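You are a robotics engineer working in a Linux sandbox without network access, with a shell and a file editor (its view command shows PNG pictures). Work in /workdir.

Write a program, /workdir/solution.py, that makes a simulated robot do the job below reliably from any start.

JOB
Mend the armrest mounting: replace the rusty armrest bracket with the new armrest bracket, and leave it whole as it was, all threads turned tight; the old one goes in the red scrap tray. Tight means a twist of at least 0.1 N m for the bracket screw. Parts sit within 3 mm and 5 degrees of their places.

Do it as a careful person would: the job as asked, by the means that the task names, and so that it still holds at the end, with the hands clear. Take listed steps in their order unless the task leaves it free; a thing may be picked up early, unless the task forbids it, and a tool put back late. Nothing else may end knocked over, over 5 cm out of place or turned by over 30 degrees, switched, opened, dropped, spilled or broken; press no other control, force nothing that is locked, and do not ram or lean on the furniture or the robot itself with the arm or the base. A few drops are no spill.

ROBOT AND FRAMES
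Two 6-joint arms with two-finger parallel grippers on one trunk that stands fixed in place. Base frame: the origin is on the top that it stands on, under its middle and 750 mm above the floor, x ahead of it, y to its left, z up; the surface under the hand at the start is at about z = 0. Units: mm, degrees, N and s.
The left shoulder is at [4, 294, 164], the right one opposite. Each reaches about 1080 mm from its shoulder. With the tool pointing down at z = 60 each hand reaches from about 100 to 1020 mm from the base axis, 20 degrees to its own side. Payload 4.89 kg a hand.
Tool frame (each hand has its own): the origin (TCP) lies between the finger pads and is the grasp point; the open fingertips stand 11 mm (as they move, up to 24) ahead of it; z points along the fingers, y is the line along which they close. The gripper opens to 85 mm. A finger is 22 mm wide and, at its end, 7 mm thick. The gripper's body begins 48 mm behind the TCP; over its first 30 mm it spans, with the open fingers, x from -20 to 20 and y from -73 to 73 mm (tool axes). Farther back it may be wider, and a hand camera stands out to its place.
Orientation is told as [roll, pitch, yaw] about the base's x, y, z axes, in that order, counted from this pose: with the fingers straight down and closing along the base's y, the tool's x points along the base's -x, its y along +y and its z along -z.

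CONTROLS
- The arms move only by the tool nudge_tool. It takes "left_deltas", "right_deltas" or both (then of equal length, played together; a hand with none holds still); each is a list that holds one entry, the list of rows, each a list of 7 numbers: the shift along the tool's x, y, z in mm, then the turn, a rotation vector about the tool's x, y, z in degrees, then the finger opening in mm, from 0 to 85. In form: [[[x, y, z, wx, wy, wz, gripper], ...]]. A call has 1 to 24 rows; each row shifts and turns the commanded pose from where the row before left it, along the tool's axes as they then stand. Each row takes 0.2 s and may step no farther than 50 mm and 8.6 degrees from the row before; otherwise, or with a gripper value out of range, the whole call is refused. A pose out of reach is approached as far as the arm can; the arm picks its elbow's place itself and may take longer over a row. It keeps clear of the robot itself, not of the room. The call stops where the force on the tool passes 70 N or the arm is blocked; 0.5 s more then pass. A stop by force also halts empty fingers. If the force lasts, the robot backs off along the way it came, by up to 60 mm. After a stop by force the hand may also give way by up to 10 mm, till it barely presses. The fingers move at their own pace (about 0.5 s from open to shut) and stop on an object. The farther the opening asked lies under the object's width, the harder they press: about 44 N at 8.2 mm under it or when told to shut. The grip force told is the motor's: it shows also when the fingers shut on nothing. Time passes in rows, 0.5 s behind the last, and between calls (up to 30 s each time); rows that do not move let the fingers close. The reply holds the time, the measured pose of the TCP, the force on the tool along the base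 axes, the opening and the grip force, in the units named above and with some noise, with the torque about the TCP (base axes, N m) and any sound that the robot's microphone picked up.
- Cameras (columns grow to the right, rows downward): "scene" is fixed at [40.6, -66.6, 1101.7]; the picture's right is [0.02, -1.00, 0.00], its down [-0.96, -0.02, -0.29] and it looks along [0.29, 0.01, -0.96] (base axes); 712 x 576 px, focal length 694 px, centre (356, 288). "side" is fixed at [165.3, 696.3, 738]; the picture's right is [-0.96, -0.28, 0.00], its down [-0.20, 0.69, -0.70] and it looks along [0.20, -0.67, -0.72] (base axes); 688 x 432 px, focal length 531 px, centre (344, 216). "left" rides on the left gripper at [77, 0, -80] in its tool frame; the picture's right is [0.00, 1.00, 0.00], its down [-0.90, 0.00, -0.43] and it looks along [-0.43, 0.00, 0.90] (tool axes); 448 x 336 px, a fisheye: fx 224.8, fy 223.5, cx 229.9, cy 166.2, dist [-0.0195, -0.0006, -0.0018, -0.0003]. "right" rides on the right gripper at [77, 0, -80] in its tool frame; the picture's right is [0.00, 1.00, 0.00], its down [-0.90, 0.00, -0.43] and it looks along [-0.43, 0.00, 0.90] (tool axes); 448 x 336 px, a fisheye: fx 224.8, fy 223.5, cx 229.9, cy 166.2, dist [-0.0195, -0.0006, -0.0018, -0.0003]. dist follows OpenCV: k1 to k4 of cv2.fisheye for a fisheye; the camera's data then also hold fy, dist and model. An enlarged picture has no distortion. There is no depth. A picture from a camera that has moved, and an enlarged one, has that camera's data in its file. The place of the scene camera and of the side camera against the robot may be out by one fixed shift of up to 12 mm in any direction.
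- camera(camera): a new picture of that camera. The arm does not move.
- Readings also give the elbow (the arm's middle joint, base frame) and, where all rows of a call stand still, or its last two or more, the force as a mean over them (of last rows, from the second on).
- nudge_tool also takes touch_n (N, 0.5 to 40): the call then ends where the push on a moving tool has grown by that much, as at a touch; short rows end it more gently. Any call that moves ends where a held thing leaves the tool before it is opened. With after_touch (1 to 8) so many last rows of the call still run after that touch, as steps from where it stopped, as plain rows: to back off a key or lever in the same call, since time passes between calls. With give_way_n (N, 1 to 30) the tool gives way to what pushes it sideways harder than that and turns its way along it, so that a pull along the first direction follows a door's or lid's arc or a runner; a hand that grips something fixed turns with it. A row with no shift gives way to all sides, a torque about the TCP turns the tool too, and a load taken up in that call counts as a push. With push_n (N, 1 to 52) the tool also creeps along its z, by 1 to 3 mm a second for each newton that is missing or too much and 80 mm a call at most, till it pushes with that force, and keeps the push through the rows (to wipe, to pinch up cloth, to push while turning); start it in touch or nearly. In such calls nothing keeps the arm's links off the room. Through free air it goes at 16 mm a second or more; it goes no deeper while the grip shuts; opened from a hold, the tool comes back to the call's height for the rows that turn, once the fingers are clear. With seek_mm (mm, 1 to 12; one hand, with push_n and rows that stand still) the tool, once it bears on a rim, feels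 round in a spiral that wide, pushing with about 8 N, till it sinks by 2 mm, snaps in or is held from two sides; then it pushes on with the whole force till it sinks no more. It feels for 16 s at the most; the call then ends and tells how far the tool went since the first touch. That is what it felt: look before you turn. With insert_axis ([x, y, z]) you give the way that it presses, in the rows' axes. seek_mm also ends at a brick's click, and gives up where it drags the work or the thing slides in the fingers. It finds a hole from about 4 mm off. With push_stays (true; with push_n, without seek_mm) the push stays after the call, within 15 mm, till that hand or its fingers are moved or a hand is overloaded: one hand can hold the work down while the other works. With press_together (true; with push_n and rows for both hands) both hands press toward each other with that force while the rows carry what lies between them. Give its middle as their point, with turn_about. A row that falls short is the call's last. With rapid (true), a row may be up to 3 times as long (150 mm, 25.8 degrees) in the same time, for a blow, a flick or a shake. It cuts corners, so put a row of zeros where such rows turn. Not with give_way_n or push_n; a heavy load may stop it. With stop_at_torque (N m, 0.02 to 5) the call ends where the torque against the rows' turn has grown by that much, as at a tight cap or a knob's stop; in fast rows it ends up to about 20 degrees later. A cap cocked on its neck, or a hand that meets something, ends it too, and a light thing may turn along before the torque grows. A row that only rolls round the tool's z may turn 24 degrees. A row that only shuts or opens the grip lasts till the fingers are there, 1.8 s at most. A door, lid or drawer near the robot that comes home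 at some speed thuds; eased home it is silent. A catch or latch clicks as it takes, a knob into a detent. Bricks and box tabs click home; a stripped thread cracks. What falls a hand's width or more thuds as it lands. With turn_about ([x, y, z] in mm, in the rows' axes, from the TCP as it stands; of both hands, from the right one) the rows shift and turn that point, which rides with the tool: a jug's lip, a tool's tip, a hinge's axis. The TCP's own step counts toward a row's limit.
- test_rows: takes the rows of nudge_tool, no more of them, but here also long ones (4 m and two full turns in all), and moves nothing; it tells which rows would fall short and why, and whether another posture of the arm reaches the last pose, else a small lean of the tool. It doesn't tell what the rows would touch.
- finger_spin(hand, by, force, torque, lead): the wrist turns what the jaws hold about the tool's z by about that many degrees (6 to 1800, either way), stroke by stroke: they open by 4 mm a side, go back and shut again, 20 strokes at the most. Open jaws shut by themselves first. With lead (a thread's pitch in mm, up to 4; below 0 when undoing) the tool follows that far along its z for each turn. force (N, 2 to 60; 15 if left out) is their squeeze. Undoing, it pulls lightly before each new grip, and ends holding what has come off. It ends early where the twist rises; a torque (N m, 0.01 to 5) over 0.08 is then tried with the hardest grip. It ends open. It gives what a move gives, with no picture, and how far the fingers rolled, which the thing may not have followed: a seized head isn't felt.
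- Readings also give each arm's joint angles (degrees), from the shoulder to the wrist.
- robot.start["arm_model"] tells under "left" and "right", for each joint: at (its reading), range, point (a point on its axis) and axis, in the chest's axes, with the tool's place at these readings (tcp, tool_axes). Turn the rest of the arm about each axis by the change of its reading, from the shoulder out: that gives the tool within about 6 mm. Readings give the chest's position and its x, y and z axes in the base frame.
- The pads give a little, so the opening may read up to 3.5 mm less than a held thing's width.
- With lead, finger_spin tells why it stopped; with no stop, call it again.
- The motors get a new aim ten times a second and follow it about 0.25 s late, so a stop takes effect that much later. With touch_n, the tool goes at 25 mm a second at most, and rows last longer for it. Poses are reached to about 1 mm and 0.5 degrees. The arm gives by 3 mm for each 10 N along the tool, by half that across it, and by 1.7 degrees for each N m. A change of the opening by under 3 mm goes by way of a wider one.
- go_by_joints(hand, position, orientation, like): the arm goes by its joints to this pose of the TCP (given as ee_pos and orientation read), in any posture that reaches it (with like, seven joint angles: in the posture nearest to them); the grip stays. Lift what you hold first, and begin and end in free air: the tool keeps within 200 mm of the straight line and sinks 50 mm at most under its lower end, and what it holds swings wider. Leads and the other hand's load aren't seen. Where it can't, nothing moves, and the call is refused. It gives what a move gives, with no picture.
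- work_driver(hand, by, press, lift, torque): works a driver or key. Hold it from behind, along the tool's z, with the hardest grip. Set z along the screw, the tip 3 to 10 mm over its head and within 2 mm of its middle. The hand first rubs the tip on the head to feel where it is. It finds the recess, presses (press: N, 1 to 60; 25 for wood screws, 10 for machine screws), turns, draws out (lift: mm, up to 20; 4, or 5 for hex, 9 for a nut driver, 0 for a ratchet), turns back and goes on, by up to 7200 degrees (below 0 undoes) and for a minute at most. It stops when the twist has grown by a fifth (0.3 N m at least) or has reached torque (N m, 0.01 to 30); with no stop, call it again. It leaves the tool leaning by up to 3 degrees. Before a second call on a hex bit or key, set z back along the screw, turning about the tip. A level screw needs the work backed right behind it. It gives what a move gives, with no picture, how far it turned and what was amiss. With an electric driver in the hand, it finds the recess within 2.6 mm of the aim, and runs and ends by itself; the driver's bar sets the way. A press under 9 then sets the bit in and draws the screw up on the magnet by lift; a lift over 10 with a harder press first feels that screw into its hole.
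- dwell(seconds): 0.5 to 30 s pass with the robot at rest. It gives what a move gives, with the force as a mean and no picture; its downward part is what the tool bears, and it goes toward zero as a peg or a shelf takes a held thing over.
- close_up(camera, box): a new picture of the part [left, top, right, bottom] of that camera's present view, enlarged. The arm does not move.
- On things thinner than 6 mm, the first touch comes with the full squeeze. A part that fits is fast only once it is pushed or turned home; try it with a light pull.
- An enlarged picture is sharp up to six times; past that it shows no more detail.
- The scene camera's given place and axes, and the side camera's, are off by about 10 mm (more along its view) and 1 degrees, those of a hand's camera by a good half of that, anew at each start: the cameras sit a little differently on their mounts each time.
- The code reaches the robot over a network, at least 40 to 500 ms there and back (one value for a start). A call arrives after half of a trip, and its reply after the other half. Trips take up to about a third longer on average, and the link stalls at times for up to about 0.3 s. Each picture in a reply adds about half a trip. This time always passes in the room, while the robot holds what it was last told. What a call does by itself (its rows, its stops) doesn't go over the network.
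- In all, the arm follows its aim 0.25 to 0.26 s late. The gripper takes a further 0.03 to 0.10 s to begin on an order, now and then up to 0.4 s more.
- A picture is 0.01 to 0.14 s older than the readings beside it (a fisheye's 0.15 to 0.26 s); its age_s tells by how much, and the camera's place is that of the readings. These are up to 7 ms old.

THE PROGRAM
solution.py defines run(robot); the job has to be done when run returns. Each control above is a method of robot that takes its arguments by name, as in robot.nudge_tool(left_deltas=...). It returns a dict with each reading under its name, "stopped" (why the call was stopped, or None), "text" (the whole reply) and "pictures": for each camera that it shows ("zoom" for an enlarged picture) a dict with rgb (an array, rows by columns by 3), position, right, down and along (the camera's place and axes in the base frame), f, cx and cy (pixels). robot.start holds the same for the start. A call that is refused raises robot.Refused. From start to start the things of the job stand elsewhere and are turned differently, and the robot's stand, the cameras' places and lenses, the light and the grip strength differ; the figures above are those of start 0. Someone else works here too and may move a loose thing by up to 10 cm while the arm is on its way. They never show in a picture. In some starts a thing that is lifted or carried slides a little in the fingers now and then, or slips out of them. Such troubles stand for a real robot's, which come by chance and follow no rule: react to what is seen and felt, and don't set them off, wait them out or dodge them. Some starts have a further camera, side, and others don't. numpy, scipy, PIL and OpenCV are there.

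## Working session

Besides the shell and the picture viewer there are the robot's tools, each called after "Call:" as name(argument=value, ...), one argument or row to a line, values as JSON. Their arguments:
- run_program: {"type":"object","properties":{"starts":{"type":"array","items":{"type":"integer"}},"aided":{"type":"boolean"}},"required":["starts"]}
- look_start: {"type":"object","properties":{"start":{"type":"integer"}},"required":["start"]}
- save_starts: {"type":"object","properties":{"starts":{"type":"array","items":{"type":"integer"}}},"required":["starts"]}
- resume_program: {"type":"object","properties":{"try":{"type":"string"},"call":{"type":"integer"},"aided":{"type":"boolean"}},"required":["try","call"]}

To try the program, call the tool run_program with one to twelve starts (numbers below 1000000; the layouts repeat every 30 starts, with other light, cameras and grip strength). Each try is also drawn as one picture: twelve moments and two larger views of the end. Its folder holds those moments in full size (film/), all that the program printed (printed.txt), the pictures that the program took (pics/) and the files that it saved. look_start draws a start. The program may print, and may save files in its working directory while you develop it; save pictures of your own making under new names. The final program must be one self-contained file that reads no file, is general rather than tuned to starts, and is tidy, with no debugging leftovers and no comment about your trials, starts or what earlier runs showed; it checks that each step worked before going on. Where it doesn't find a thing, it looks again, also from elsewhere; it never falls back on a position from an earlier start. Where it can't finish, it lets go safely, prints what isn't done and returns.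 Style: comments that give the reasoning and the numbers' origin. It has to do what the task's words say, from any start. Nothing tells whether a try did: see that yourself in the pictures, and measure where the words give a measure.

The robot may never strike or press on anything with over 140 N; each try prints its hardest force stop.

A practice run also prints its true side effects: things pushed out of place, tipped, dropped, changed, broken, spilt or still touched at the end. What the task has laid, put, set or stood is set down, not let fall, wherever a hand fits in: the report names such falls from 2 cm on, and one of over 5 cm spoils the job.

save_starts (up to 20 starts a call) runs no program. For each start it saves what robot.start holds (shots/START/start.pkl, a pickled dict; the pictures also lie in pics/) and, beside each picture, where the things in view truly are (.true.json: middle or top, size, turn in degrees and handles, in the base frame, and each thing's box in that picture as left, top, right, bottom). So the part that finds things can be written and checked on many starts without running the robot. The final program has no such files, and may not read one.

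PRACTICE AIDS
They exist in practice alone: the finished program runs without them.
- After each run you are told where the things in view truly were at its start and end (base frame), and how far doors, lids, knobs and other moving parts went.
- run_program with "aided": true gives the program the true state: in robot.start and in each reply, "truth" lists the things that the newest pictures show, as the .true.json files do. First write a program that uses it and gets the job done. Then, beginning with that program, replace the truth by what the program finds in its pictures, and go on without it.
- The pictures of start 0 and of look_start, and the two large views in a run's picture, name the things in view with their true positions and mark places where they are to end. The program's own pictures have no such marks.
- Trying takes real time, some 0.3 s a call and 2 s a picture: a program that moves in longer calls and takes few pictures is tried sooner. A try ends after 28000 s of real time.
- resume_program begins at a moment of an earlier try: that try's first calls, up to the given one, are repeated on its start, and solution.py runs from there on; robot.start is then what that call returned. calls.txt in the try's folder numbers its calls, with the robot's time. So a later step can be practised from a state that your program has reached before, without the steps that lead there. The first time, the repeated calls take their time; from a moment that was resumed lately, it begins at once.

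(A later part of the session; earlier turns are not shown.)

```bash
cd /workdir && cat src/f_job.py
```

```text
# ----------------------------------------------------------------------- the job

def socket_grasp(yaw, angle):
    """A grasp across a bracket's socket, with the hand leant about the middle of what the pads hold."""
    return shift(0, SOCKET_Y, 14.2 + angle / 7) @ turn(y=angle) @ turn(z=yaw) @ shift(z=12) @ DOWN, 26


def tilts(*angles):
    """No tilt, and tilts by each of these angles to all sides, about 8 degrees apart."""
    return [np.eye(4)] + [turn(*apply(turn(z=side), [angle, 0, 0])) for angle in angles
                          for side in np.linspace(0, 360, 4 * round(angle / 5 + 0.5), endpoint=False)]


def stray_grasps(pose):
    """Hand poses that take a screw at this pose, the handiest first, each with its opening and the width that it holds.

    The first for a lying screw takes its head by the pads' corner, so that the shank sticks out, away from the camera.
    The first for one that stands on its head leans, so that leaning the other way lays it on its side.
    """
    head, middle, shank = apply(pose, [(0, 0, -2.5), (0, 0, -SCREW_LENGTH / 2), (0, 0, 3 - SCREW_LENGTH)])
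    yaws = (0, -90, 90, -30, 30, -60, 60)
    # The hand's lean and its shift along the pads; the pads' lower corner stays over the ground.
    leans = [(0, 0), (0, -6), (0, 6), (25, -6), (-25, 6), (0, -9), (0, 9), (40, -7.5), (-40, 7.5), (55, -8.5)]
    if lean(pose) < 40:
        holds = [(head, yaw) for yaw in yaws]
    elif lean(pose) > 140:
        holds, leans = [(shank, yaw) for yaw in yaws], [(-30, 0)] + leans
    else:
        along, leans = bearing(shank - head), leans[1::-1] + leans[2:]
        holds = [(head, along), (head, along + 180)] + [(middle, yaw) for yaw in (along + 90, along - 90, *yaws)]
    for (angle, aside), (point, yaw) in product(leans, holds):
        grasp = level(point, yaw) @ turn(y=angle) @ shift(aside, 0, fingertip(11) - 4) @ DOWN
        x, y, z = apply(inv(grasp) @ pose, SCREW.points).T
        inside = (abs(x) < 11) & (z < fingertip(11))
        width = 11 if np.mean(inside[SCREW.owner == 0]) > 0.2 else 6  # the head's, or the shank's
        if abs(wrap(yaw)) < 96 and grasp[0, 2] > -0.45:  # camera and wrist stay back from the leaflet ahead
            yield grasp @ shift(y=(y[inside].min() + y[inside].max()) / 2), np.ptp(y[inside]) + 9, width


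# Grasps, as hand poses in the thing's frame, each with the width held. The fingertips stop 2 to 3 mm over what lies
# under them. Near the arm's foot the hand has to lean out.
LEANS = (0, 10, 15, 20, 25)
COVER_GRASPS = [(shift(z=28) @ DOWN, 32)]
DRIVER_GRASPS = [(shift(z=-19) @ DOWN @ turn(y=angle), 42) for angle in LEANS]
# A bracket hangs by its socket, 40 mm from its centre of mass. Held across the socket, it rests on the pads' faces.
# Held by the socket's ends, only their friction keeps it level, so that is the last choice.
END_GRASPS = [(level([0, SOCKET_Y, 16], 90) @ DOWN @ turn(y=-angle), 48) for angle in LEANS]
NEW_GRASPS = [socket_grasp(yaw, angle) for angle in LEANS for yaw in (0, 180)] + END_GRASPS
# The rusty one is turned round on its way to the tray, so the hand begins turned.
RUSTY_GRASPS = [socket_grasp(yaw, angle) for angle in LEANS for yaw in (180, 0)] + END_GRASPS
SCREW_GRASP = shift(z=18.6) @ DOWN
SCREW_SQUEEZE = 5.0  # the opening asked for on a head of 11 mm: about 30 N
SCREW_TIP = (0, 0, -SCREW_LENGTH)
# How a stray screw may rest: on its tip, on its head, or on the rims of both.
ATTITUDES = [np.eye(4), turn(x=180)] + [turn(z=yaw) @ turn(y=-75) for yaw in range(0, 360, 10)]
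# What it may rest on: the table, the tray, the block, the bracket on its rest, the seat, the plate, the cover.
FLOORS = np.array([0, TRAY_FLOOR, BLOCK_HEIGHT, REST_Z, SEAT_Z, MOUNT_Z, SEAT_Z + COVER_HEIGHT])
RUN_IN = 75.0  # so far the hand comes along its fingers, which leads in under the bracket's socket
# As far as the gripper's body can lean over the seat. A hole takes the 12 degrees that a lying screw then still leans.
STAND_UP = turn(y=63) @ DOWN
COVER_PARK, SPARE_PLACE = shift(40, -110, -PLATE), shift(20, -195)  # free places on the seat, in the mount's frame
MEETING = level([420, 40, 449], 45)  # the driver's pose when the right hand comes to its bar
RIGHT_PARK = level([480, -480, 400]) @ DOWN
LOOSE = HEAD_HEIGHT + THREAD  # the head's top over the plate, when the screw is not turned in
PARKED = SCREW_LENGTH - BLOCK_BORE  # the head's top over the block
TIGHT = 0.17  # N m: the 0.1 asked for, and a margin for the noise of two readings
UPRIGHT = 12.0  # the lean up to which a screw counts as upright; it is seen to about 5 degrees
RECESS = 2.0  # how deep the bit sits in a head


class Job(Handler):

    def __init__(self, robot):
        super().__init__(robot)
        self.helper = Arm(robot, 'right')
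        self.helper_camera = Camera(self.helper)
        lying = [raised(LYING, z) for z in (SEAT_Z, 0)]
        self.mount = Thing('armrest mounting', COVERED, [MOUNT_Z])
        self.cover = Thing('cover', COVER, [SEAT_Z, MOUNT_Z + 8, 0], (-90, 90), sway=3, weight=1.0)
        self.rusty = Thing('rusty bracket', RUSTY, [MOUNT_Z] + lying, sway=3, weight=4.6)
        self.new = Thing('new bracket', NEW, [REST_Z] + lying, sway=3, weight=4.6)
        self.block = Thing('screw block', BLOCK, [BLOCK_HEIGHT], (-180, 0))
        self.tray = Thing('red tray', TRAY, [TRAY_Z], (-90, 90))
        self.driver = Thing('electric driver', DRIVER, [DRIVER_Z], (-45, 45), sway=1.5, weight=3.2)
        self.stand = Thing("driver's stand", STAND, [STAND_Z], (-90, 90))
        self.screws = [Thing('screw', SCREW, [SEAT_Z]) for _ in SCREW_HOLES]
        # For each screw that stands in a hole: the thing with the hole, and the head's pose in its frame.
        self.homes = {screw: (self.mount, shift(x, 0, HEAD_HEIGHT)) for screw, x in zip(self.screws, SCREW_HOLES)}
        self.threaded = set(self.screws)  # the screws that may have been turned in
        self.missed = None  # a screw that the bit has not found in its hole
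        self.fumbles = []  # the grasps at a stray screw that have just failed
        self.way = None  # whether the driver's bar was last seen set to drive in

    def screens(self):
        screens = [(SCREW, base.pose @ head) for base, head in self.homes.values() if base.pose is not None]
        return screens + ([(BARE, self.mount.pose)] if self.mount.shape in (RUSTY, NEW) else [])

    def admits(self, pose):
        """The bracket on the seat's other side, 310 mm from the mount, only looks like the new one."""
        return self.mount.pose is None or norm(between(self.mount.pose, pose)[:2] - [0, -310]) > 30

    def reaches(self, goal):
        """Also keeps wrist and forearm, which feel no touch, clear of the new bracket and of both drivers."""
        line = self.arm.wrist_line(goal)
        if line[0, 2] < REST_Z + SOCKET_TOP + 45:
            return False
        if self.driver.pose is not None:
            outside = np.abs(apply(inv(self.driver.pose), line) - [40, 0, -113]) - [61, 21, 113]
            if np.any(norm(np.maximum(outside, 0), axis=1) < np.linspace(45, 75, len(line))):  # the forearm is thicker
                return False
        return super().reaches(goal)

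    def steps(self):
        """The steps in their order: what each does, its method and that method's arguments."""
        yield 'the things found', self.get_bearings
        yield 'the cover taken off', self.cover_off
        for k, screw in enumerate(self.screws):
            yield f'screw {k + 1} undone', self.drive, screw, False
        yield 'the driver put back', self.return_driver
        for k, screw in enumerate(self.screws):
            yield f'screw {k + 1} taken out', self.move_screw, screw, self.block, shift(BLOCK_HOLES[k]), PARKED
        yield 'the rusty bracket in the tray', self.scrap_rusty
        yield 'the new bracket on the pins', self.fit_new
        for k, screw in reversed(list(enumerate(self.screws))):
            yield f'screw {k + 1} put in', self.move_screw, screw, self.mount, shift(SCREW_HOLES[k]), LOOSE
        for k, screw in enumerate(self.screws):
            yield f'screw {k + 1} driven tight', self.tighten, screw, shift(SCREW_HOLES[k])
        yield 'the driver put back', self.return_driver
        yield 'the cover put on', self.cover_on

    def give_up(self):
        """Sets down what is still held, by touch, and takes the hand clear."""
        try:
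            if self.check_hold() and self.load is self.driver:
                self.persist(self.return_driver, tries=2)
        except Unfinished:
            pass
        try:
            if self.check_hold():
                x, y = (self.mount.pose @ SPARE_PLACE)[:2, 3]
                self.go(level([x, y, self.height()]) @ DOWN)
                self.arm.move(at_height(self.arm.aim, SEAT_Z + 20), pace=5, touch=6)
                self.release(self.arm.pose @ self.grip)
            self.arm.move(at_height(self.arm.aim, max(300, self.arm.aim[2, 3])))
        except Trouble as trouble:
            print('the hand could not be taken clear:', trouble)

    # ------------------------------------------------------------ looking round

    def get_bearings(self):
        self.arm.opening = 60
        self.arm.move(at_height(self.arm.aim, 420))
        self.helper.move(at_height(self.helper.aim, RIGHT_PARK[2, 3]), RIGHT_PARK)
        if not self.camera.mount.any():
            self.calibrate()
        # Everything is found before anything is undone, and while the hand is empty and its view free.
        things = self.mount, self.new, self.tray, self.driver
        for picture in self.wide_looks(LOOKOUTS):
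            for thing in things:
                if thing.pose is None:
                    thing.pose = self.sight(thing, picture)
            if all(thing.pose is not None for thing in things):
                return
        raise Trouble('not seen: ' + ', '.join(thing.name for thing in things if thing.pose is None))

    def calibrate(self):
        """Learns how the camera sits on the hand, from looks at the block from several sides."""
        middle = self.survey(self.block, 250)[:3, 3]
        views = []
        # Yaw, pitch, distance and side step. The side steps lead away from the leaflet behind the block.
        for yaw, pitch, distance, side in ((0, 0, 190, 0), (-80, 0, 210, -45), (-80, -20, 240, 0), (0, 20, 230, 50),
                                           (80, 0, 210, 45), (80, -20, 300, 0), (0, 0, 330, 0)):
            goal = self.camera.vantage(middle, distance, yaw, 25, pitch) @ shift(y=side)
            if self.arm.reaches(goal, 0):
                self.arm.move(*self.arm.route(goal, 0))
                picture = self.camera.take(middle, 78)
                pose = locate(BLOCK, picture, [self.block.pose @ turn(z=a) for a in range(-6, 7, 2)], 28,
                              [3, 3, 10, 0, 0, 3])
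                views += [(picture, pose)] if pose is not None else []
        if len(views) < 5:
            raise Trouble('too few looks showed the screw block')
        mount, self.block.pose, share = calibrate(BLOCK, *zip(*views), BLOCK_HEIGHT)
        if share < 0.6:
            raise Trouble('the looks at the screw block do not agree')
        self.camera.mount = mount

    # ---------------------------------------------------------------- the cover

    def beside(self, seat, offset):
        """A vantage for find(): the load is held at this offset from its seat, and leaves the view free."""
        return lambda pose: pose @ shift(*offset) @ seat @ inv(self.grip)

    def cover_off(self):
        if self.cover.pose is None:
            self.cover.pose = self.survey(self.mount)
        if not self.load:
            self.pick(self.cover, COVER_GRASPS, 40)
            self.lift(30)
        self.set_down(self.mount.pose @ COVER_PARK, 0, 8)
        self.mount.shape = RUSTY

    def cover_on(self):
        arm = self.arm
        if not self.load:
            self.pick(self.cover, COVER_GRASPS, 40)
            self.lift(30)
        mount = self.find(self.mount, self.beside(np.eye(4), (60, -65, 70)))
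        self.inspect()  # here, over the dark seat: over the bracket, its edges would pass for the cover's
        self.go(raised(mount, PIN_TOP + 12) @ inv(self.grip))
        arm.move(raised(mount, PIN_TOP + 6) @ inv(self.grip), pace=5)
        # The cover fits its pins closely, and is fast once it has snapped onto them.
        arm.sound = ''
        self.lower(self.grip[:3, 3], mount[:3, 3], PIN_TOP, 4, 4)
        if 'snap' not in arm.sound:
            arm.nudge([arm.aim] * 4, push_n=15, seek_mm=3)
        if not self.check_hold() or (arm.pose @ self.grip)[2, 3] > mount[2, 3] + 5:
            raise Trouble('the cover has not gone onto its pins')
        self.release(mount)
        if 'snap' not in arm.sound:
            self.press(raised(mount, COVER_HEIGHT))
        miss = between(mount, self.survey(self.cover, 180))
        if norm(miss[:3]) > 3 or norm(miss[3:]) > 3 or 'snap' not in arm.sound:
            raise Trouble('the cover has not snapped into its place')

    def press(self, top):
        """Presses on a place with the shut fingers. What is pressed may stand as high as the pins."""
        arm = self.arm
        arm.opening = 0
        self.go(raised(top, fingertip(0) + PIN_TOP + 15) @ DOWN)
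        arm.move(raised(top, fingertip(0) - 4) @ DOWN, pace=3, touch=5)
        arm.nudge([arm.aim] * 8, push_n=30)
        arm.rise(40)
        arm.fingers(60)

    # ------------------------------------------------------------- the brackets

    def scrap_rusty(self):
        if not self.load:
            if self.rusty.pose is None:
                self.rusty.pose = self.mount.pose
            self.pick(self.rusty, RUSTY_GRASPS, 45)
            self.lift(35)
        self.mount.shape = BARE

        def side(tray):
            """The turn that puts the socket, and so the hand, on the side away from the driver."""
            return 180 * ((inv(tray) @ self.driver.pose)[1, 3] > 0)

        def vantage(tray):
            # From this high the bracket stays over the driver's top, and leaves the view free under the camera.
            goal = self.camera.vantage(tray[:3, 3], 340, heading(tray @ inv(self.grip)) + side(tray), 0)
            return self.reachable(shift(out) @ goal for out in (0, 50, 100, 150))

        tray = self.find(self.tray, vantage)
        self.inspect()
        # Held level, the bracket keeps the wrist over the driver's top. Near the arm's foot the hand has to lean out.
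        seats = [tray @ turn(y=tilt) @ turn(z=side(tray)) @ shift(y=-25) for tilt in (0, 4, 8, 12, 16)]
        seats = [raised(seat, TRAY_FLOOR - apply(seat, RUSTY.points)[:, 2].min()) for seat in seats]
        goal = shift(8) @ self.reachable(shift(-8) @ seat @ inv(self.grip) for seat in seats)
        self.set_down(goal @ self.grip, TRAY_Z, 8)
        self.arm.rise(150, pace=45)
        inside = between(self.survey(self.tray, 340), self.survey(self.rusty, 340))
        if abs(inside[0]) > 30 or abs(inside[1]) > 50:
< truncated lines 266-361 >
...self.load:
                self.recover(screw)
            if lean(DOWN @ self.grip) < 20:
                return
            if lean(STAND_UP @ self.grip) < 22 and apply(self.grip, SCREW_TIP)[0] < -16:  # 5 mm past the pads
                self.stand_up(screw)
            else:
                self.lay_out()
        raise Trouble('the screw has not come upright')

    def insert(self, hole, height, attitude):
        """Stands the screw that is held in a hole, with its head at this height."""
        depth = SCREW_LENGTH - height
        self.set_down(raised(hole, -depth) @ attitude @ shift(z=SCREW_LENGTH), depth, depth - 2.5, SCREW_TIP, force=3)

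    def move_screw(self, screw, base, hole, height):
        self.take_screw(screw)
        self.threaded.discard(screw)
        place = self.over_hole(base, hole)
        self.insert(place, height, np.eye(4))
        self.homes[screw] = base, raised(hole, height)
        seen = self.screw_in(place, height)
        seen = self.at_home(screw) if seen is None else seen
        if seen is None:
            raise Trouble('the screw does not stand in its hole')
        if base is self.mount and lean(seen) > UPRIGHT:
            raise Trouble("the screw leans, so it has missed its thread's mouth")

    # ------------------------------------------------- a screw that has got away

    def brass_spots(self, screw):
        """Places where wide looks from two sides agree on a speck of brass that is none of the other screws."""
        others = np.array([pose[:3, 3] for shape, pose in self.screens() if shape is SCREW]).reshape(-1, 3)
        mirrors = NEW.solids[2:] if self.mount.shape is NEW else NEW.solids

        def telling(eye, sight):
            """Wood mirrored in the new bracket looks like brass, but on the seat its plate may hold the screw."""
            ray = apply(inv(self.new.pose), eye + np.outer(np.arange(350, 700, 2), sight))
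            mirrored = any(solid.holds(ray, 2).any() for solid in mirrors)
            return not mirrored and all(norm(np.cross(others - eye, sight), axis=1) > 9)

        near = screw.pose[:2, 3] + [(0, 0), (0, 120), (-90, -60), (80, 60), (0, 240)]
        drivers, earlier = apply(self.driver.pose, [40, 0, 0])[:2], []
        for picture in self.wide_looks([*near, *LOOKOUTS], 220):
            size = 11 * picture.focal / (picture.eye[2] - SEAT_Z / 2)
            lines = [(picture.eye, sight) for sight in picture.specks(size, 9) if telling(picture.eye, sight)]
            for line, other in product(lines, earlier):
                if norm(np.cross(line[1], other[1])) > 0.12:  # else the crossing tells no height
                    spot, miss = crossing([line, other])
                    # A close look needs 200 mm of room from the drivers, whose yellow also passes for brass.
                    if miss < 2 and -12 < spot[2] < MOUNT_Z + SOCKET_TOP + 15 and norm(spot[:2] - drivers) > 200:
                        yield spot
            earlier += lines

    def obstacles(self):
        """The solids that stand round the work, each with the pose of its thing."""
        things = [(thing.shape, thing.pose) for thing in (self.mount, self.block, self.cover, self.new)]
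        return [(solid, pose) for shape, pose in things + self.screens() + [(SEAT, self.mount.pose)]
                for solid in shape.solids]

    def close_looks(self, spot):
        """Pictures of a spot from three sides, as far apart as a free view allows; slanting, if it is overhung."""
        def free(goal, spare):
            eye = (goal @ self.camera.offset)[:3, 3]
            point = spot + 6 * UP + spare * unit((eye - spot) * [1, 1, 0])
            hidden = any(solid.hides(*apply(inv(pose), [point, eye])) for solid, pose in self.obstacles())
            return not hidden and eye[0] < max(spot[0] + 5, self.block.pose[0, 3] + 70)  # farther on is the leaflet

        # The hand's pitch, the distance that this needs, and how much of the spot may be hidden.
        for pitch, farther, spare in ((0, 0, 0), (15, 40, 0), (15, 40, 14)):
            goals = [self.camera.vantage(spot, max(230, 240 - spot[2]) + farther, yaw, 27, pitch)
                     for yaw in range(-150, 91, 15)]
            goals = [goal for goal in goals if free(goal, spare)]
            if len(goals) >= 5:
                break
        for goal in [goals[1], goals[len(goals) // 2], goals[-2]] if len(goals) >= 5 else []:
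            if self.reaches(goal):
                self.go(goal)
                yield self.camera.take(spot, 24)

    def find_stray(self, screw):
        self.arm.opening, tried = 60, []
        for spot in self.brass_spots(screw):
            if any(norm(spot - other) < 12 for other in tried):
                continue
            tried.append(spot)
            pictures = list(self.close_looks(spot))
            guesses = [shift(*spot) @ attitude @ shift(z=SCREW_LENGTH / 2) for attitude in ATTITUDES]
            pose = match_brass(SCREW, pictures, guesses, 15) if pictures else None
            # A mirror image rests on nothing.
            if pose is not None and np.abs(apply(pose, SCREW.points)[:, 2].min() - FLOORS).min() < 3.5:
                return pose
        raise Unfinished('a screw is lost')

    def clashes(self, grasp, opening):
        """How many points of the hand would meet the things that are known, on its way to a grasp."""
        way = [raised(grasp @ shift(z=-off), up) for off, up in ((0, 3), (25, 0), (50, 0), (RUN_IN, 0), (RUN_IN, 35))]
        points = np.vstack([apply(pose, hand_points(round(opening))) for pose in way])
        return sum(np.sum(solid.holds(apply(inv(pose), points), 1.0)) for solid, pose in self.obstacles())

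    def recover(self, screw):
        """Finds a stray screw and picks it up as it stands or lies, by a grasp that has room."""
        def drawbacks(choice):
            return self.clashes(*choice[:2]) + sum(10 * (norm(between(choice[0], old)) < 20) for old in self.fumbles)

        arm, screw.pose = self.arm, self.find_stray(screw)
        for grasp, opening, width in sorted(stray_grasps(screw.pose), key=drawbacks):
            ready = grasp @ shift(z=-RUN_IN)
            over = at_height(ready, max(ready[2, 3], self.height() + 20))
            if self.reaches(grasp) and self.reaches(over):
                self.fumbles.append(grasp)
                arm.opening = opening
                self.go(over)
                if arm.move(ready, pace=5, touch=12):
                    raise Trouble('the hand met something on the way to the screw')
                if lean(screw.pose) < 1:  # a screw that is round has no heading of its own
                    screw.pose = level(screw.pose[:3, 3], heading(grasp))
                self.seize(screw, grasp, width, width - 6.0)
                arm.move(grasp @ shift(z=-15), pace=3)
                arm.move(ready, pace=10)
                self.fumbles.clear()
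                return
        raise Unfinished('a screw lies out of reach')

    def lay_out(self):
        """Lays the screw that is held in the middle of the seat: on its side, its tip away from the robot."""
        def drawbacks(hand):
            tip = -(hand @ self.grip)[:3, 2]
            return round(3 * abs(tip[2] + 0.1)), tip[0] < 0.7 * norm(tip[:2])

        # Within these leans the gripper's body and its camera stay over the parked cover.
        arm, place = self.arm, raised(self.mount.pose @ SPARE_PLACE, 50)[:3, 3]
        hands = [level(place, yaw) @ turn(y=angle) @ DOWN
                 for angle in (0, 25, -25, 50) for yaw in sorted(range(-150, 121, 30), key=abs)]
        hand = self.reachable(sorted(hands, key=drawbacks))
        self.go(hand)
        arm.move(raised(hand, -35), pace=2, touch=3)
        arm.fingers(self.width + SCREW_PLAY)
        self.load.pose, self.load = arm.pose @ self.grip, None
        arm.rise(50)

    def stand_up(self, screw):
        """Stands a screw that is held lying in a free hole of the bracket.

        The hand leans over, camera up and away from the shoulder, so that the wrist stays high.
        """
        taken = [head[0, 3] for base, head in self.homes.values() if base is self.mount]
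        hole = shift(next(x for x in SCREW_HOLES if x not in taken))
        place = self.over_hole(self.mount, hole)
        self.arm.rise(90, pace=30)
        hand = self.reachable(raised(place, 20) @ turn(z=yaw) @ STAND_UP @ shift(z=-20)
                              for yaw in (-90, -70, -110, -45))
        held = hand @ self.grip
        self.insert(place, LOOSE, shift(*-held[:3, 3]) @ held)
        self.homes[screw] = self.mount, raised(hole, LOOSE)
        self.arm.rise(90, pace=30)

    # --------------------------------------------------------------- the driver

    def take_driver(self):
        if not self.load:
            self.pick(self.driver, DRIVER_GRASPS, 65)
            x, y, _ = apply(self.driver.pose, [0, 0, STAND_Z - DRIVER_Z])
            self.stand.pose = level([x, y, STAND_Z], heading(self.driver.pose))
            self.lift(DRIVER_Z - 20)

    def return_driver(self):
        self.take_driver()
        seat = shift(z=DRIVER_Z - STAND_Z)
        self.go(raised(self.stand.pose @ seat, DRIVER_Z - 20) @ inv(self.grip))
        stand = self.find(self.stand, self.beside(seat, (12, 0, STAND_BORE + 30)))
        self.set_down(stand @ seat, STAND_BORE, 8, (0, 0, -DRIVER_LENGTH), force=6)

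    def set_bar(self, inward):
        """The right hand pushes the driver's bar across: with its green end in, it drives in."""
        helper = self.helper
        self.go(MEETING @ inv(self.grip))
        self.inspect()
        # The open fingers come level round the bar, 3 mm under its middle to stay clear of the body.
        fork = self.arm.pose @ self.grip @ shift(z=-BAR_DEPTH - 3) @ turn(y=-80) @ DOWN
        ready = fork @ shift(z=-120)
        helper.move(shift(60, -60, 0) @ ready, ready)

        def drives_in():
            picture = self.helper_camera.take(fork[:3, 3], 45)
            red, green = (np.sum(picture.likeness(picture.rgb, colour) > 0.75) for colour in (RED, GREEN))
            return bool(red > green)

        self.way = drives_in()
        if self.way != inward:
            helper.move(fork, pace=20)
            helper.move(fork @ shift(y=-21 if inward else 21), pace=1.5, touch=8)
            helper.move(fork, ready, pace=20)
            self.way = drives_in()
        helper.move(shift(60, -60, 0) @ ready, RIGHT_PARK)
        if self.way != inward:
            raise Trouble("the driver's bar has not gone across")

    def tighten(self, screw, hole):
        if screw is self.missed:
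            if self.load is self.driver:
                self.return_driver()
            self.move_screw(screw, self.mount, hole, LOOSE)
            self.missed = None
        self.drive(screw, True)

    def drive(self, screw, inward):
        """Sets the bit in a screw's recess and presses, which starts the motor, till the screw moves no more."""
        self.take_driver()
        if self.way != inward:
            self.set_bar(inward)
        arm, head = self.arm, self.homes[screw][1]
        seat = head @ shift(z=DRIVER_LENGTH)
        mount = self.find(self.mount, self.beside(seat, (55, 0, 25)))
        self.go(raised(mount @ seat, 12) @ inv(self.grip))
        self.inspect()
        arm.move(raised(mount @ seat, 7) @ inv(self.grip), pace=5)
        # The driver's swing between the pads is what the camera tells least well, so a miss is made up along x.
        for aside in (0, -3, 3):
            if self.run_screw(screw, shift(aside) @ mount, inward):
                return
        raise Trouble('the screw has not followed the driver')

    def run_screw(self, screw, mount, inward):
        """One go with the driver. Tells whether the screw has ended where it should."""
        arm, head = self.arm, self.homes[screw][1]
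        tip, top = apply(self.grip, [0, 0, -DRIVER_LENGTH]), (mount @ head)[:3, 3]

        def standing():
            """How far the screw stands out of its thread, if the bit is in its recess."""
            return apply(arm.pose, tip)[2] + RECESS - mount[2, 3] - HEAD_HEIGHT

        arm.bring(tip, top + 3 * UP, pace=3)
        self.homes[screw] = self.mount, at_height(head, LOOSE)  # as high as it may stand from now on
        touched = arm.bring(tip, top - (head[2, 3] + 5) * UP, pace=1, touch=3)
        before = standing()
        if not touched or before < (-THREAD if screw in self.threaded else THREAD) / 2:
            self.missed = screw if inward else None
            raise Trouble('the bit met no screw')
        self.threaded.add(screw)
        stopped = self.drive_in() if inward else self.drive_out()
        after = standing()
        arm.rise(15, pace=5)
        # A bit that rides on the head's rim also stands high, but it does not rise.
        out = after > (THREAD / 2 if after > before + 2.5 else THREAD - 1)
        if not (after < THREAD / 3 if inward else out):
            return False
        if not stopped:
            raise Trouble('the screw is not felt to be ' + ('tight' if inward else 'free'))
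        self.homes[screw] = self.mount, at_height(head, HEAD_HEIGHT if inward else LOOSE)
        return True

    def drive_out(self):
        """Keeps a steady push while the screw rises. Tells whether it has ceased to rise."""
        arm, heights = self.arm, []
        for _ in range(6):
            arm.nudge([arm.aim] * 20, push_n=12, insert_axis=[float(c) for c in -arm.aim[2, :3]])
            heights.append(arm.pose[2, 3])
            if len(heights) > 1 and abs(heights[-1] - heights[-2]) < 0.6:
                return True
        return False

    def drive_in(self):
        """Follows the screw down a millimetre at a time. Tells whether the wrist has felt it come tight.

        The motor runs from a push of 7 N on and the arm gives, so the screw sets the pace. Once it is
        home, the twist leaps to about 0.5 N m and lifts the bit out of the recess, over and over.
        To push on would only hammer the driver up in the fingers.
        """
        arm = self.arm
        idle_force, idle_torque, stalls = arm.force[2], arm.torque[2], 0
        for _ in range(20):
            pace = 0 if arm.force[2] - idle_force > 11.5 else 0.25
            arm.nudge([raised(arm.aim, -pace * row) for row in (1, 2, 3, 4)])
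            stalls += pace == 0
            if arm.torque[2] - idle_torque > TIGHT:
                return True
            if stalls == 3:
                break
        return False


def run(robot):
    job = Job(robot)
    steps = list(job.steps())
    for done, (words, action, *arguments) in enumerate(steps):
        try:
            job.persist(action, *arguments)
        except Unfinished as reason:
            print('stopped:', reason)
            print('not done:', '; '.join(step[0] for step in steps[done:]))
            job.give_up()
            return
        print('done:', words)
    job.arm.move(at_height(job.arm.aim, 300))
```

```bash
cd /workdir && cat src/e_handler.py
```

```text
# ------------------------------------------------- finding, taking, setting down

class Thing:
    """A thing of the job and its last known pose.

    rests: the heights and tilts at which it may lie. yaws: its headings that look different.
    sway: how far it may lean from these. weight: in N, as the wrist feels it.
    """

    def __init__(self, name, shape, rests, yaws=(-180, 180), sway=0.0, weight=0.0):
        self.name, self.shape, self.yaws, self.sway, self.weight = name, shape, yaws, sway, weight
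        self.rests = [shift(z=rest) if np.isscalar(rest) else rest for rest in rests]
        self.pose = None

    def guesses(self, place):
        """Every way in which it may lie at a place, so finely turned that its ends are within 3 mm."""
        reach = norm(self.shape.points[:, :2], axis=1).max()
        return [level([*place, 0], yaw) @ rest for rest in self.rests
                for yaw in np.arange(*self.yaws, min(6, np.degrees(6 / reach)))]

    def lookouts(self):
        """The places over which to look for it: its last one, then ever farther off."""
        if self.pose is None:
            return LOOKOUTS
        last = self.pose[:2, 3]
        return [last] + sorted(LOOKOUTS, key=lambda place: norm(last - place))


# Places over which the camera looks round: the arm's half of the table, then its rim.
LOOKOUTS = ((330, 180), (330, -30), (285, 450), (460, 100), (200, 100), (460, 400), (460, -150), (250, -200))
# Where a load feels for its seat, round the place that was seen. The holes leave about 1.2 mm of play.
FEELERS = 1.5 * np.array([(0, 0, 0), (1, 0, 0), (-1, 0, 0), (0, 1, 0), (0, -1, 0), (2, 0, 0), (-2, 0, 0)])
SCREW_PLAY = 8  # how much wider than a screw the fingers open; in the block it has close neighbours


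class Handler:
    """The left arm with its camera."""

    def __init__(self, robot):
        self.arm = Arm(robot, 'left')
        self.camera = Camera(self.arm)
        self.load = None  # the thing in the fingers,
        self.grip = None  # its pose in the tool frame,
        self.width = 0.0  # and its width between them
        self.attempt = 0  # how often the present step has failed

    def screens(self):
        """Shapes and poses of things that hide parts of others."""
        return []

    def admits(self, pose):
        """Whether a thing of the job can lie at this pose."""
        return True

    def reaches(self, goal):
        return self.arm.reaches(goal, self.height())

    def height(self):
        """The TCP's height at which hand and load pass 12 mm over the highest part of the work."""
        depth = apply(self.grip, self.load.shape.points)[:, 2].max() if self.load else 0
        return MOUNT_Z + SOCKET_TOP + 12 + max(depth + 12, 28)

    def go(self, goal):
        if norm(goal[:2, 3] - self.arm.aim[:2, 3]) < 25 and norm(between(self.arm.aim, goal)[3:]) < 15:
            self.arm.move(goal, pace=20)
        else:
            self.arm.move(*self.arm.route(goal, self.height()), pace=30 if self.load else 45)

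    def reachable(self, goals):
        """The first of these hand poses that the arm gets to."""
        for goal in goals:
            if self.reaches(goal):
                return goal
        raise Trouble('it is out of reach')

    def look(self, points, margin):
        picture = self.camera.take(points, margin)
        for shape, pose in self.screens():
            picture.behind(shape, pose)
        return picture.behind(self.load.shape, self.arm.pose @ self.grip) if self.load else picture

    def free_view(self):
        """The slant of the middle of the view, between the picture's edge and the fingertips or their load."""
        return -6.0 if self.load else 8.0

    def wide_looks(self, places, radius=330):
        """Wide pictures from high over these places, or from as near as the arm gets."""
        for place in places:
            # Hand and load stay 300 mm up, over the drivers and the leaflet.
            over = self.camera.vantage([*place, 0], max(505, self.height() + 270), slant=self.free_view())
            for side in ((0, 0), (60, 0), (0, 60), (120, 0), (0, 120), (180, 0), (-60, 180)):
                if self.reaches(shift(*side) @ over):
                    self.go(shift(*side) @ over)
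                    yield self.look([*place, 0], radius)
                    break

    def sight(self, thing, picture):
        """The pose of a thing in the wide picture just taken, or None.

        The leaflet shows look-alikes, so a find counts only if most of it is in view and an enlarged
        picture bears it out.
        """
        depth = picture.eye[2] - thing.rests[0][2, 3]
        middle = picture.eye[:2] + [depth * np.tan(np.radians(self.free_view())), 0]
        found = []
        for pose, _ in search(thing.shape, picture, thing.guesses(middle), 0.6 * depth, 4, apart=True):
            found += search(thing.shape, picture, thing.guesses(pose[:2, 3]), 25, 1)
        for guess, score in sorted((hit for hit in found if self.admits(hit[0])), key=lambda hit: -hit[1])[:3]:
            if score > 0.3 and np.mean(picture.sees(apply(guess, thing.shape.points))) > 0.75:
                pose = self.measure(thing, guess, 0.6)
                if pose is not None:
                    return pose
        return None

    def whereabouts(self, thing):
        """Poses at which to look for a thing: its last one, then what wide looks show, ever farther off."""
        if thing.pose is not None:
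            yield thing.pose
        for picture in self.wide_looks(thing.lookouts()):
            pose = self.sight(thing, picture)
            if pose is not None:
                yield pose

    def measure(self, thing, guess, least=0.5):
        """The thing's pose from an enlarged picture, or None if it is not within 16 mm of `guess`."""
        picture = self.look(apply(guess, thing.shape.points), 16)
        # A thing's known height tells its distance better than its size does, but only to a calibrated camera.
        doubt = [3, 3, 3 * (len(thing.rests) > 1) if self.camera.mount.any() else 8, thing.sway, thing.sway, 3]
        return locate(thing.shape, picture, [guess @ turn(z=yaw) for yaw in (0, -2, 2, -4, 4, -6, 6)], 16, doubt, least)

    def find(self, thing, vantage):
        """Measures where a thing is now, from the hand pose that `vantage` gives for it."""
        for guess in self.whereabouts(thing):
            try:
                goal = vantage(guess)
            except Trouble:
                continue
            self.go(goal)
            pose = self.measure(thing, guess)
            if pose is not None:
                thing.pose = pose
                return pose
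        raise Unfinished(f'the {thing.name} was not found within reach')

    def survey(self, thing, distance=200.0):
        """Finds a thing from straight above."""
        def vantage(pose):
            return self.reachable(self.camera.vantage(pose[:3, 3], distance, 0, slant) for slant in (18, 5, -8))
        return self.find(thing, vantage)

    def pick(self, thing, grasps, hover):
        """Finds a thing and grips it by the first of `grasps` (a hand pose in its frame, a width) within reach."""
        def choose(pose):
            for grasp, width in grasps:
                self.arm.opening = width + 20
                if self.reaches(pose @ grasp):
                    return pose @ grasp, width
            raise Trouble(f'the {thing.name} is out of reach')

        grasp, width = choose(self.find(thing, lambda guess: raised(choose(guess)[0], hover)))
        self.go(raised(grasp, hover))
        self.seize(thing, grasp, width)

    def seize(self, thing, grasp, width, opening=0.0):
        """Comes to a grasp along the fingers, feeling its way, and shuts them."""
        arm = self.arm
        stages = (30, 5, 12), (10, 5, 12), (0, 3, 8)  # how far off, mm a row, N
        if any(arm.move(grasp @ shift(z=-off), pace=pace, touch=force) for off, pace, force in stages):
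            if between(arm.pose, grasp)[2] > 2:
                raise Trouble(f'the fingers met something on the way to the {thing.name}')
            arm.rise(0.8)  # fingertips that scrape as they shut would cock what they take
        arm.fingers(opening)
        if not max(width - 4, opening + 1) < arm.gap < width + 7:
            raise Trouble(f'the fingers shut to {arm.gap:.0f} mm, not on the {thing.name}')
        # The fingers bring the thing into their middle.
        self.grip = shift(y=-between(arm.pose, grasp)[1]) @ inv(arm.pose) @ thing.pose
        self.load, self.width = thing, max(width, arm.gap)

    def lift(self, by):
        """Draws the load straight up, at first gently. If it is caught, it is put back and let go."""
        arm, start, thing = self.arm, self.arm.aim, self.load
        arm.move(raised(start, 15), pace=3, touch=25)
        arm.nudge([arm.aim] * 3)
        if -arm.force[2] > thing.weight + 3.5:  # 5 N are enough to lift the seat's edge
            arm.move(start, pace=2)
            self.release(arm.pose @ self.grip)
            raise Trouble(f'the {thing.name} does not come free')
        arm.rise(by - 15, pace=15)

    def check_hold(self):
        """Notes it if the load has slipped out. Tells whether something is held."""
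        if self.load and self.arm.gap < max(self.width - 5, self.arm.opening + 1):
            thing, fallen, self.load = self.load, self.arm.pose @ self.grip, None
            if norm(fallen[:2, 3] - thing.pose[:2, 3]) > 20:  # else it is back where it came from
                thing.pose = level([*fallen[:2, 3], 0], heading(fallen)) @ thing.rests[0]
        return self.load is not None

    def inspect(self):
        """Measures how the load sits in the fingers."""
        name, tool = self.load.name, self.arm.pose
        if not self.check_hold():
            raise Trouble(f'the {name} has slipped out')
        pose = self.see_load(tool @ self.grip, tool @ shift(z=fingertip(self.width) - 4))
        if pose is None:
            raise Trouble(f'the {name} does not show in the fingers as it should')
        self.grip = inv(tool) @ pose

    def see_load(self, last, pads):
        """The load's pose. From its last one it can only have slid or swung between the pads."""
        swings = range(-44 if self.width > 45 else -12, 17, 2)  # a bracket held by its socket's ends may droop far
        guesses = [pads @ shift(z=slide) @ turn(y=swing) @ inv(pads) @ last
                   for slide in (0, 4, -4, 8, -8, 12) for swing in sorted(swings, key=abs)]
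        picture = self.camera.take(apply(last, self.load.shape.points), 14)
        pose = locate(self.load.shape, picture, guesses, 12, [3] * 6)
        if pose is None:
            return None
        # Seen along its length, one edge may have taken the next for its own: finer fits from nearby swings undo that.
        return max((fit(self.load.shape, picture, pads @ turn(y=swing) @ inv(pads) @ pose, [3] * 6, (2, 3, 4, 4))
                    for swing in (0, -1.5, 1.5, -3, 3)), key=lambda result: result[1])[0]

    def set_down(self, goal, entry, slack, point=(0, 0, 0), force=4.0):
        """Lowers the load to the pose `goal` by touch and lets go.

        entry: how far over the goal it can first meet something. slack: by how much it may stop short.
        point: the point of the load whose place matters most.
        """
        arm = self.arm
        self.go(raised(goal, entry + 12) @ inv(self.grip))
        self.inspect()
        arm.move(raised(goal, entry + 6) @ inv(self.grip), pace=5)
        held, place, short = apply(self.grip, point), apply(goal, point), entry
        for aside in FEELERS:
            short = self.lower(held, place + aside, short, slack, force)
            if short < slack:
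                return self.release(goal)
            arm.rise(2.5, pace=3)
        raise Trouble(f'the {self.load.name} stopped {short:.1f} mm short of its place')

    def lower(self, held, place, entry, slack, force):
        """Lowers a point of the tool frame toward a place till it touches; tells how far over it that is.

        The hand strays in a long move, so it goes in short ones till the load is well past `entry`.
        """
        height = entry + 3
        self.arm.bring(held, place + height * UP, pace=3)
        while height > -slack:
            fall = 7 if height > entry - 15 else 20
            height -= fall
            if self.arm.bring(held, place + height * UP, pace=fall / 5.9, touch=force):
                return apply(self.arm.pose, held)[2] - place[2]
        raise Trouble(f'the {self.load.name} met nothing where it was to go')

    def play(self):
        """How much wider than their load the fingers open."""
        return SCREW_PLAY if self.width < 20 else 14

    def release(self, pose):
        """Lets go of the load, which lies at `pose`, and rises till the fingertips are clear of it."""
        top = apply(pose, self.load.shape.points)[:, 2].max()
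        self.load.pose, self.load = pose, None
        self.arm.fingers(self.width + self.play())
        self.arm.move(at_height(self.arm.aim, top + 55), pace=12)

    def persist(self, action, *arguments, tries=9):
        """Does a step, and begins it again after a trouble."""
        for self.attempt in range(tries):
            try:
                return action(*arguments)
            except Trouble as trouble:
                print('trouble:', trouble)
                last = trouble
                self.back_off()
        raise Unfinished(last)

    def back_off(self):
        try:
            if self.check_hold():
                self.lift(30)
            else:
                self.arm.fingers(max(self.arm.gap, self.width + self.play()))
                self.arm.move(self.arm.aim @ shift(z=-60), pace=10)
        except Trouble:
            self.check_hold()
```

```bash
cd /workdir && sed -n 262,365p src/f_job.py
```

```text
        self.set_down(goal @ self.grip, TRAY_Z, 8)
        self.arm.rise(150, pace=45)
        inside = between(self.survey(self.tray, 340), self.survey(self.rusty, 340))
        if abs(inside[0]) > 30 or abs(inside[1]) > 50:
            raise Trouble('the rusty bracket is not in the tray')

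    def fit_new(self):
        def vantage(mount):
            # Held across its socket the bracket leaves the view free under the camera, else ahead of the fingers.
            if self.width > 45:
                return mount @ shift(0, 50, 45) @ inv(self.grip)
            return self.camera.vantage(mount[:3, 3], 215, heading(mount @ inv(self.grip)), 1.5)

        if not self.load and norm(between(self.mount.pose, self.new.pose)[:2]) < 12:
            self.press(self.mount.pose @ shift(y=-12))  # it was let go on the pins, and may hang there cocked
            if self.on_pins():
                return
        if not self.load:
            self.pick(self.new, NEW_GRASPS, 45)
            self.lift(35)
        self.set_down(self.find(self.mount, vantage), PIN_TOP + PLATE, 4, force=6)
        if not self.on_pins():
            raise Trouble('the new bracket is not in its place')

    def on_pins(self):
        """Whether the new bracket lies in its place. If so, it stands for the mount from now on."""
        pose = self.survey(self.new)
        miss = between(self.mount.pose, pose)
        if norm(miss[:3]) > 2.5 or norm(miss[3:]) > 3:
            return False
        self.mount.shape, self.mount.pose = NEW, at_height(level(pose[:3, 3], heading(pose)), MOUNT_Z)
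        return True

    # --------------------------------------------------------------- the screws

    def over_hole(self, base, hole):
        """Brings the fingers over a hole, and gives the hole's pose as seen from there."""
        def vantage(pose):
            # The fingers hide what lies ahead of them, so they stand past the thing's middle.
            x, y, z = (pose @ hole)[:3, 3]
            return level([max(x, pose[0, 3] + 30), y, z + 65]) @ DOWN
        return level((self.find(base, vantage) @ hole)[:3, 3])

    def screw_in(self, hole, height):
        """The pose of the screw that stands in this hole, upright or leaning, with its head at this height, or None."""
        pivot = raised(hole, -3)
        guesses = [pivot @ tilt @ shift(z=height + 3) for tilt in tilts(7, 14, 21, 29, 37)]
        pose = locate(SCREW, self.camera.take(guesses[0][:3, 3], 14), guesses, 5, [1, 1, 0, 3, 3, 0], 0.66)
        return pose if pose is not None and norm(apply(pose, [0, 0, -height - 3]) - pivot[:3, 3]) < 2.5 else None

    def see_load(self, last, pads):
        if self.load.shape is not SCREW:
            return super().see_load(last, pads)
        # A screw is too small for its size to tell its distance, so its depth in the fingers is kept.
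        # Its tip is seen to about 1.5 mm, no better than the grip tells it, so only a clear change counts.
        picture, head = self.camera.take(apply(last, SCREW.points), 6), shift(z=-HEAD_HEIGHT / 2)
        near, share = fit(SCREW, picture, last, [1, 1, 0, 1.5, 1.5, 0])
        pose = near if share > 0.55 else None
        if share < 0.72:
            guesses = [last @ head @ tilt @ inv(head) for tilt in tilts(8, 16, 24, 32, 40)]
            other = locate(SCREW, picture, guesses, 6, [1, 1, 0, 4, 4, 0], 0.6)
            if other is not None:
                # A tilt that hides the shank behind the head has fewer edges to match, so their share would mislead.
                new, old = (Edges(picture, SCREW, choice, 0.1).support(choice) for choice in (other, near))
                pose = other if new > 1.2 * old else pose
        if pose is None:
            return None
        moved = norm(apply(pose - last, SCREW_TIP)) > 2 or lean(inv(last) @ pose) > 7
        return pose if moved else last

    def at_home(self, screw):
        """The pose of a screw that stands in the hole in which it was left. Else None, and it counts as strayed."""
        if screw not in self.homes:
            return None
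        base, head = self.homes[screw]
        self.arm.opening = 11 + SCREW_PLAY
        for yaw in (0, -35):
            hole = self.over_hole(base, at_height(head, 0))
            screw.pose = raised(hole, head[2, 3])
            self.go(raised(hole, 50) @ turn(z=yaw) @ DOWN)
            seen = self.screw_in(hole, head[2, 3])
            if seen is not None:
                return seen
        del self.homes[screw]
        return None

    def take_screw(self, screw):
        """Sees to it that the screw hangs upright in the fingers."""
        if self.load and self.attempt >= 2:  # it sits badly, so it is better taken anew
            self.lay_out()
        for _ in range(5):
            seen = None if self.load else self.at_home(screw)
            if seen is not None:
                if lean(seen) > UPRIGHT:  # fingers that shut along its lean stand it up
                    screw.pose = screw.pose @ turn(z=bearing(seen[:3, 2]) % 180 - 90)
                    self.arm.opening = 26
                self.seize(screw, screw.pose @ SCREW_GRASP, 11, SCREW_SQUEEZE)
                self.lift(22)
                del self.homes[screw]
            elif not self.load:
                self.recover(screw)
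            if lean(DOWN @ self.grip) < 20:
                return
            if lean(STAND_UP @ self.grip) < 22 and apply(self.grip, SCREW_TIP)[0] < -16:  # 5 mm past the pads
```

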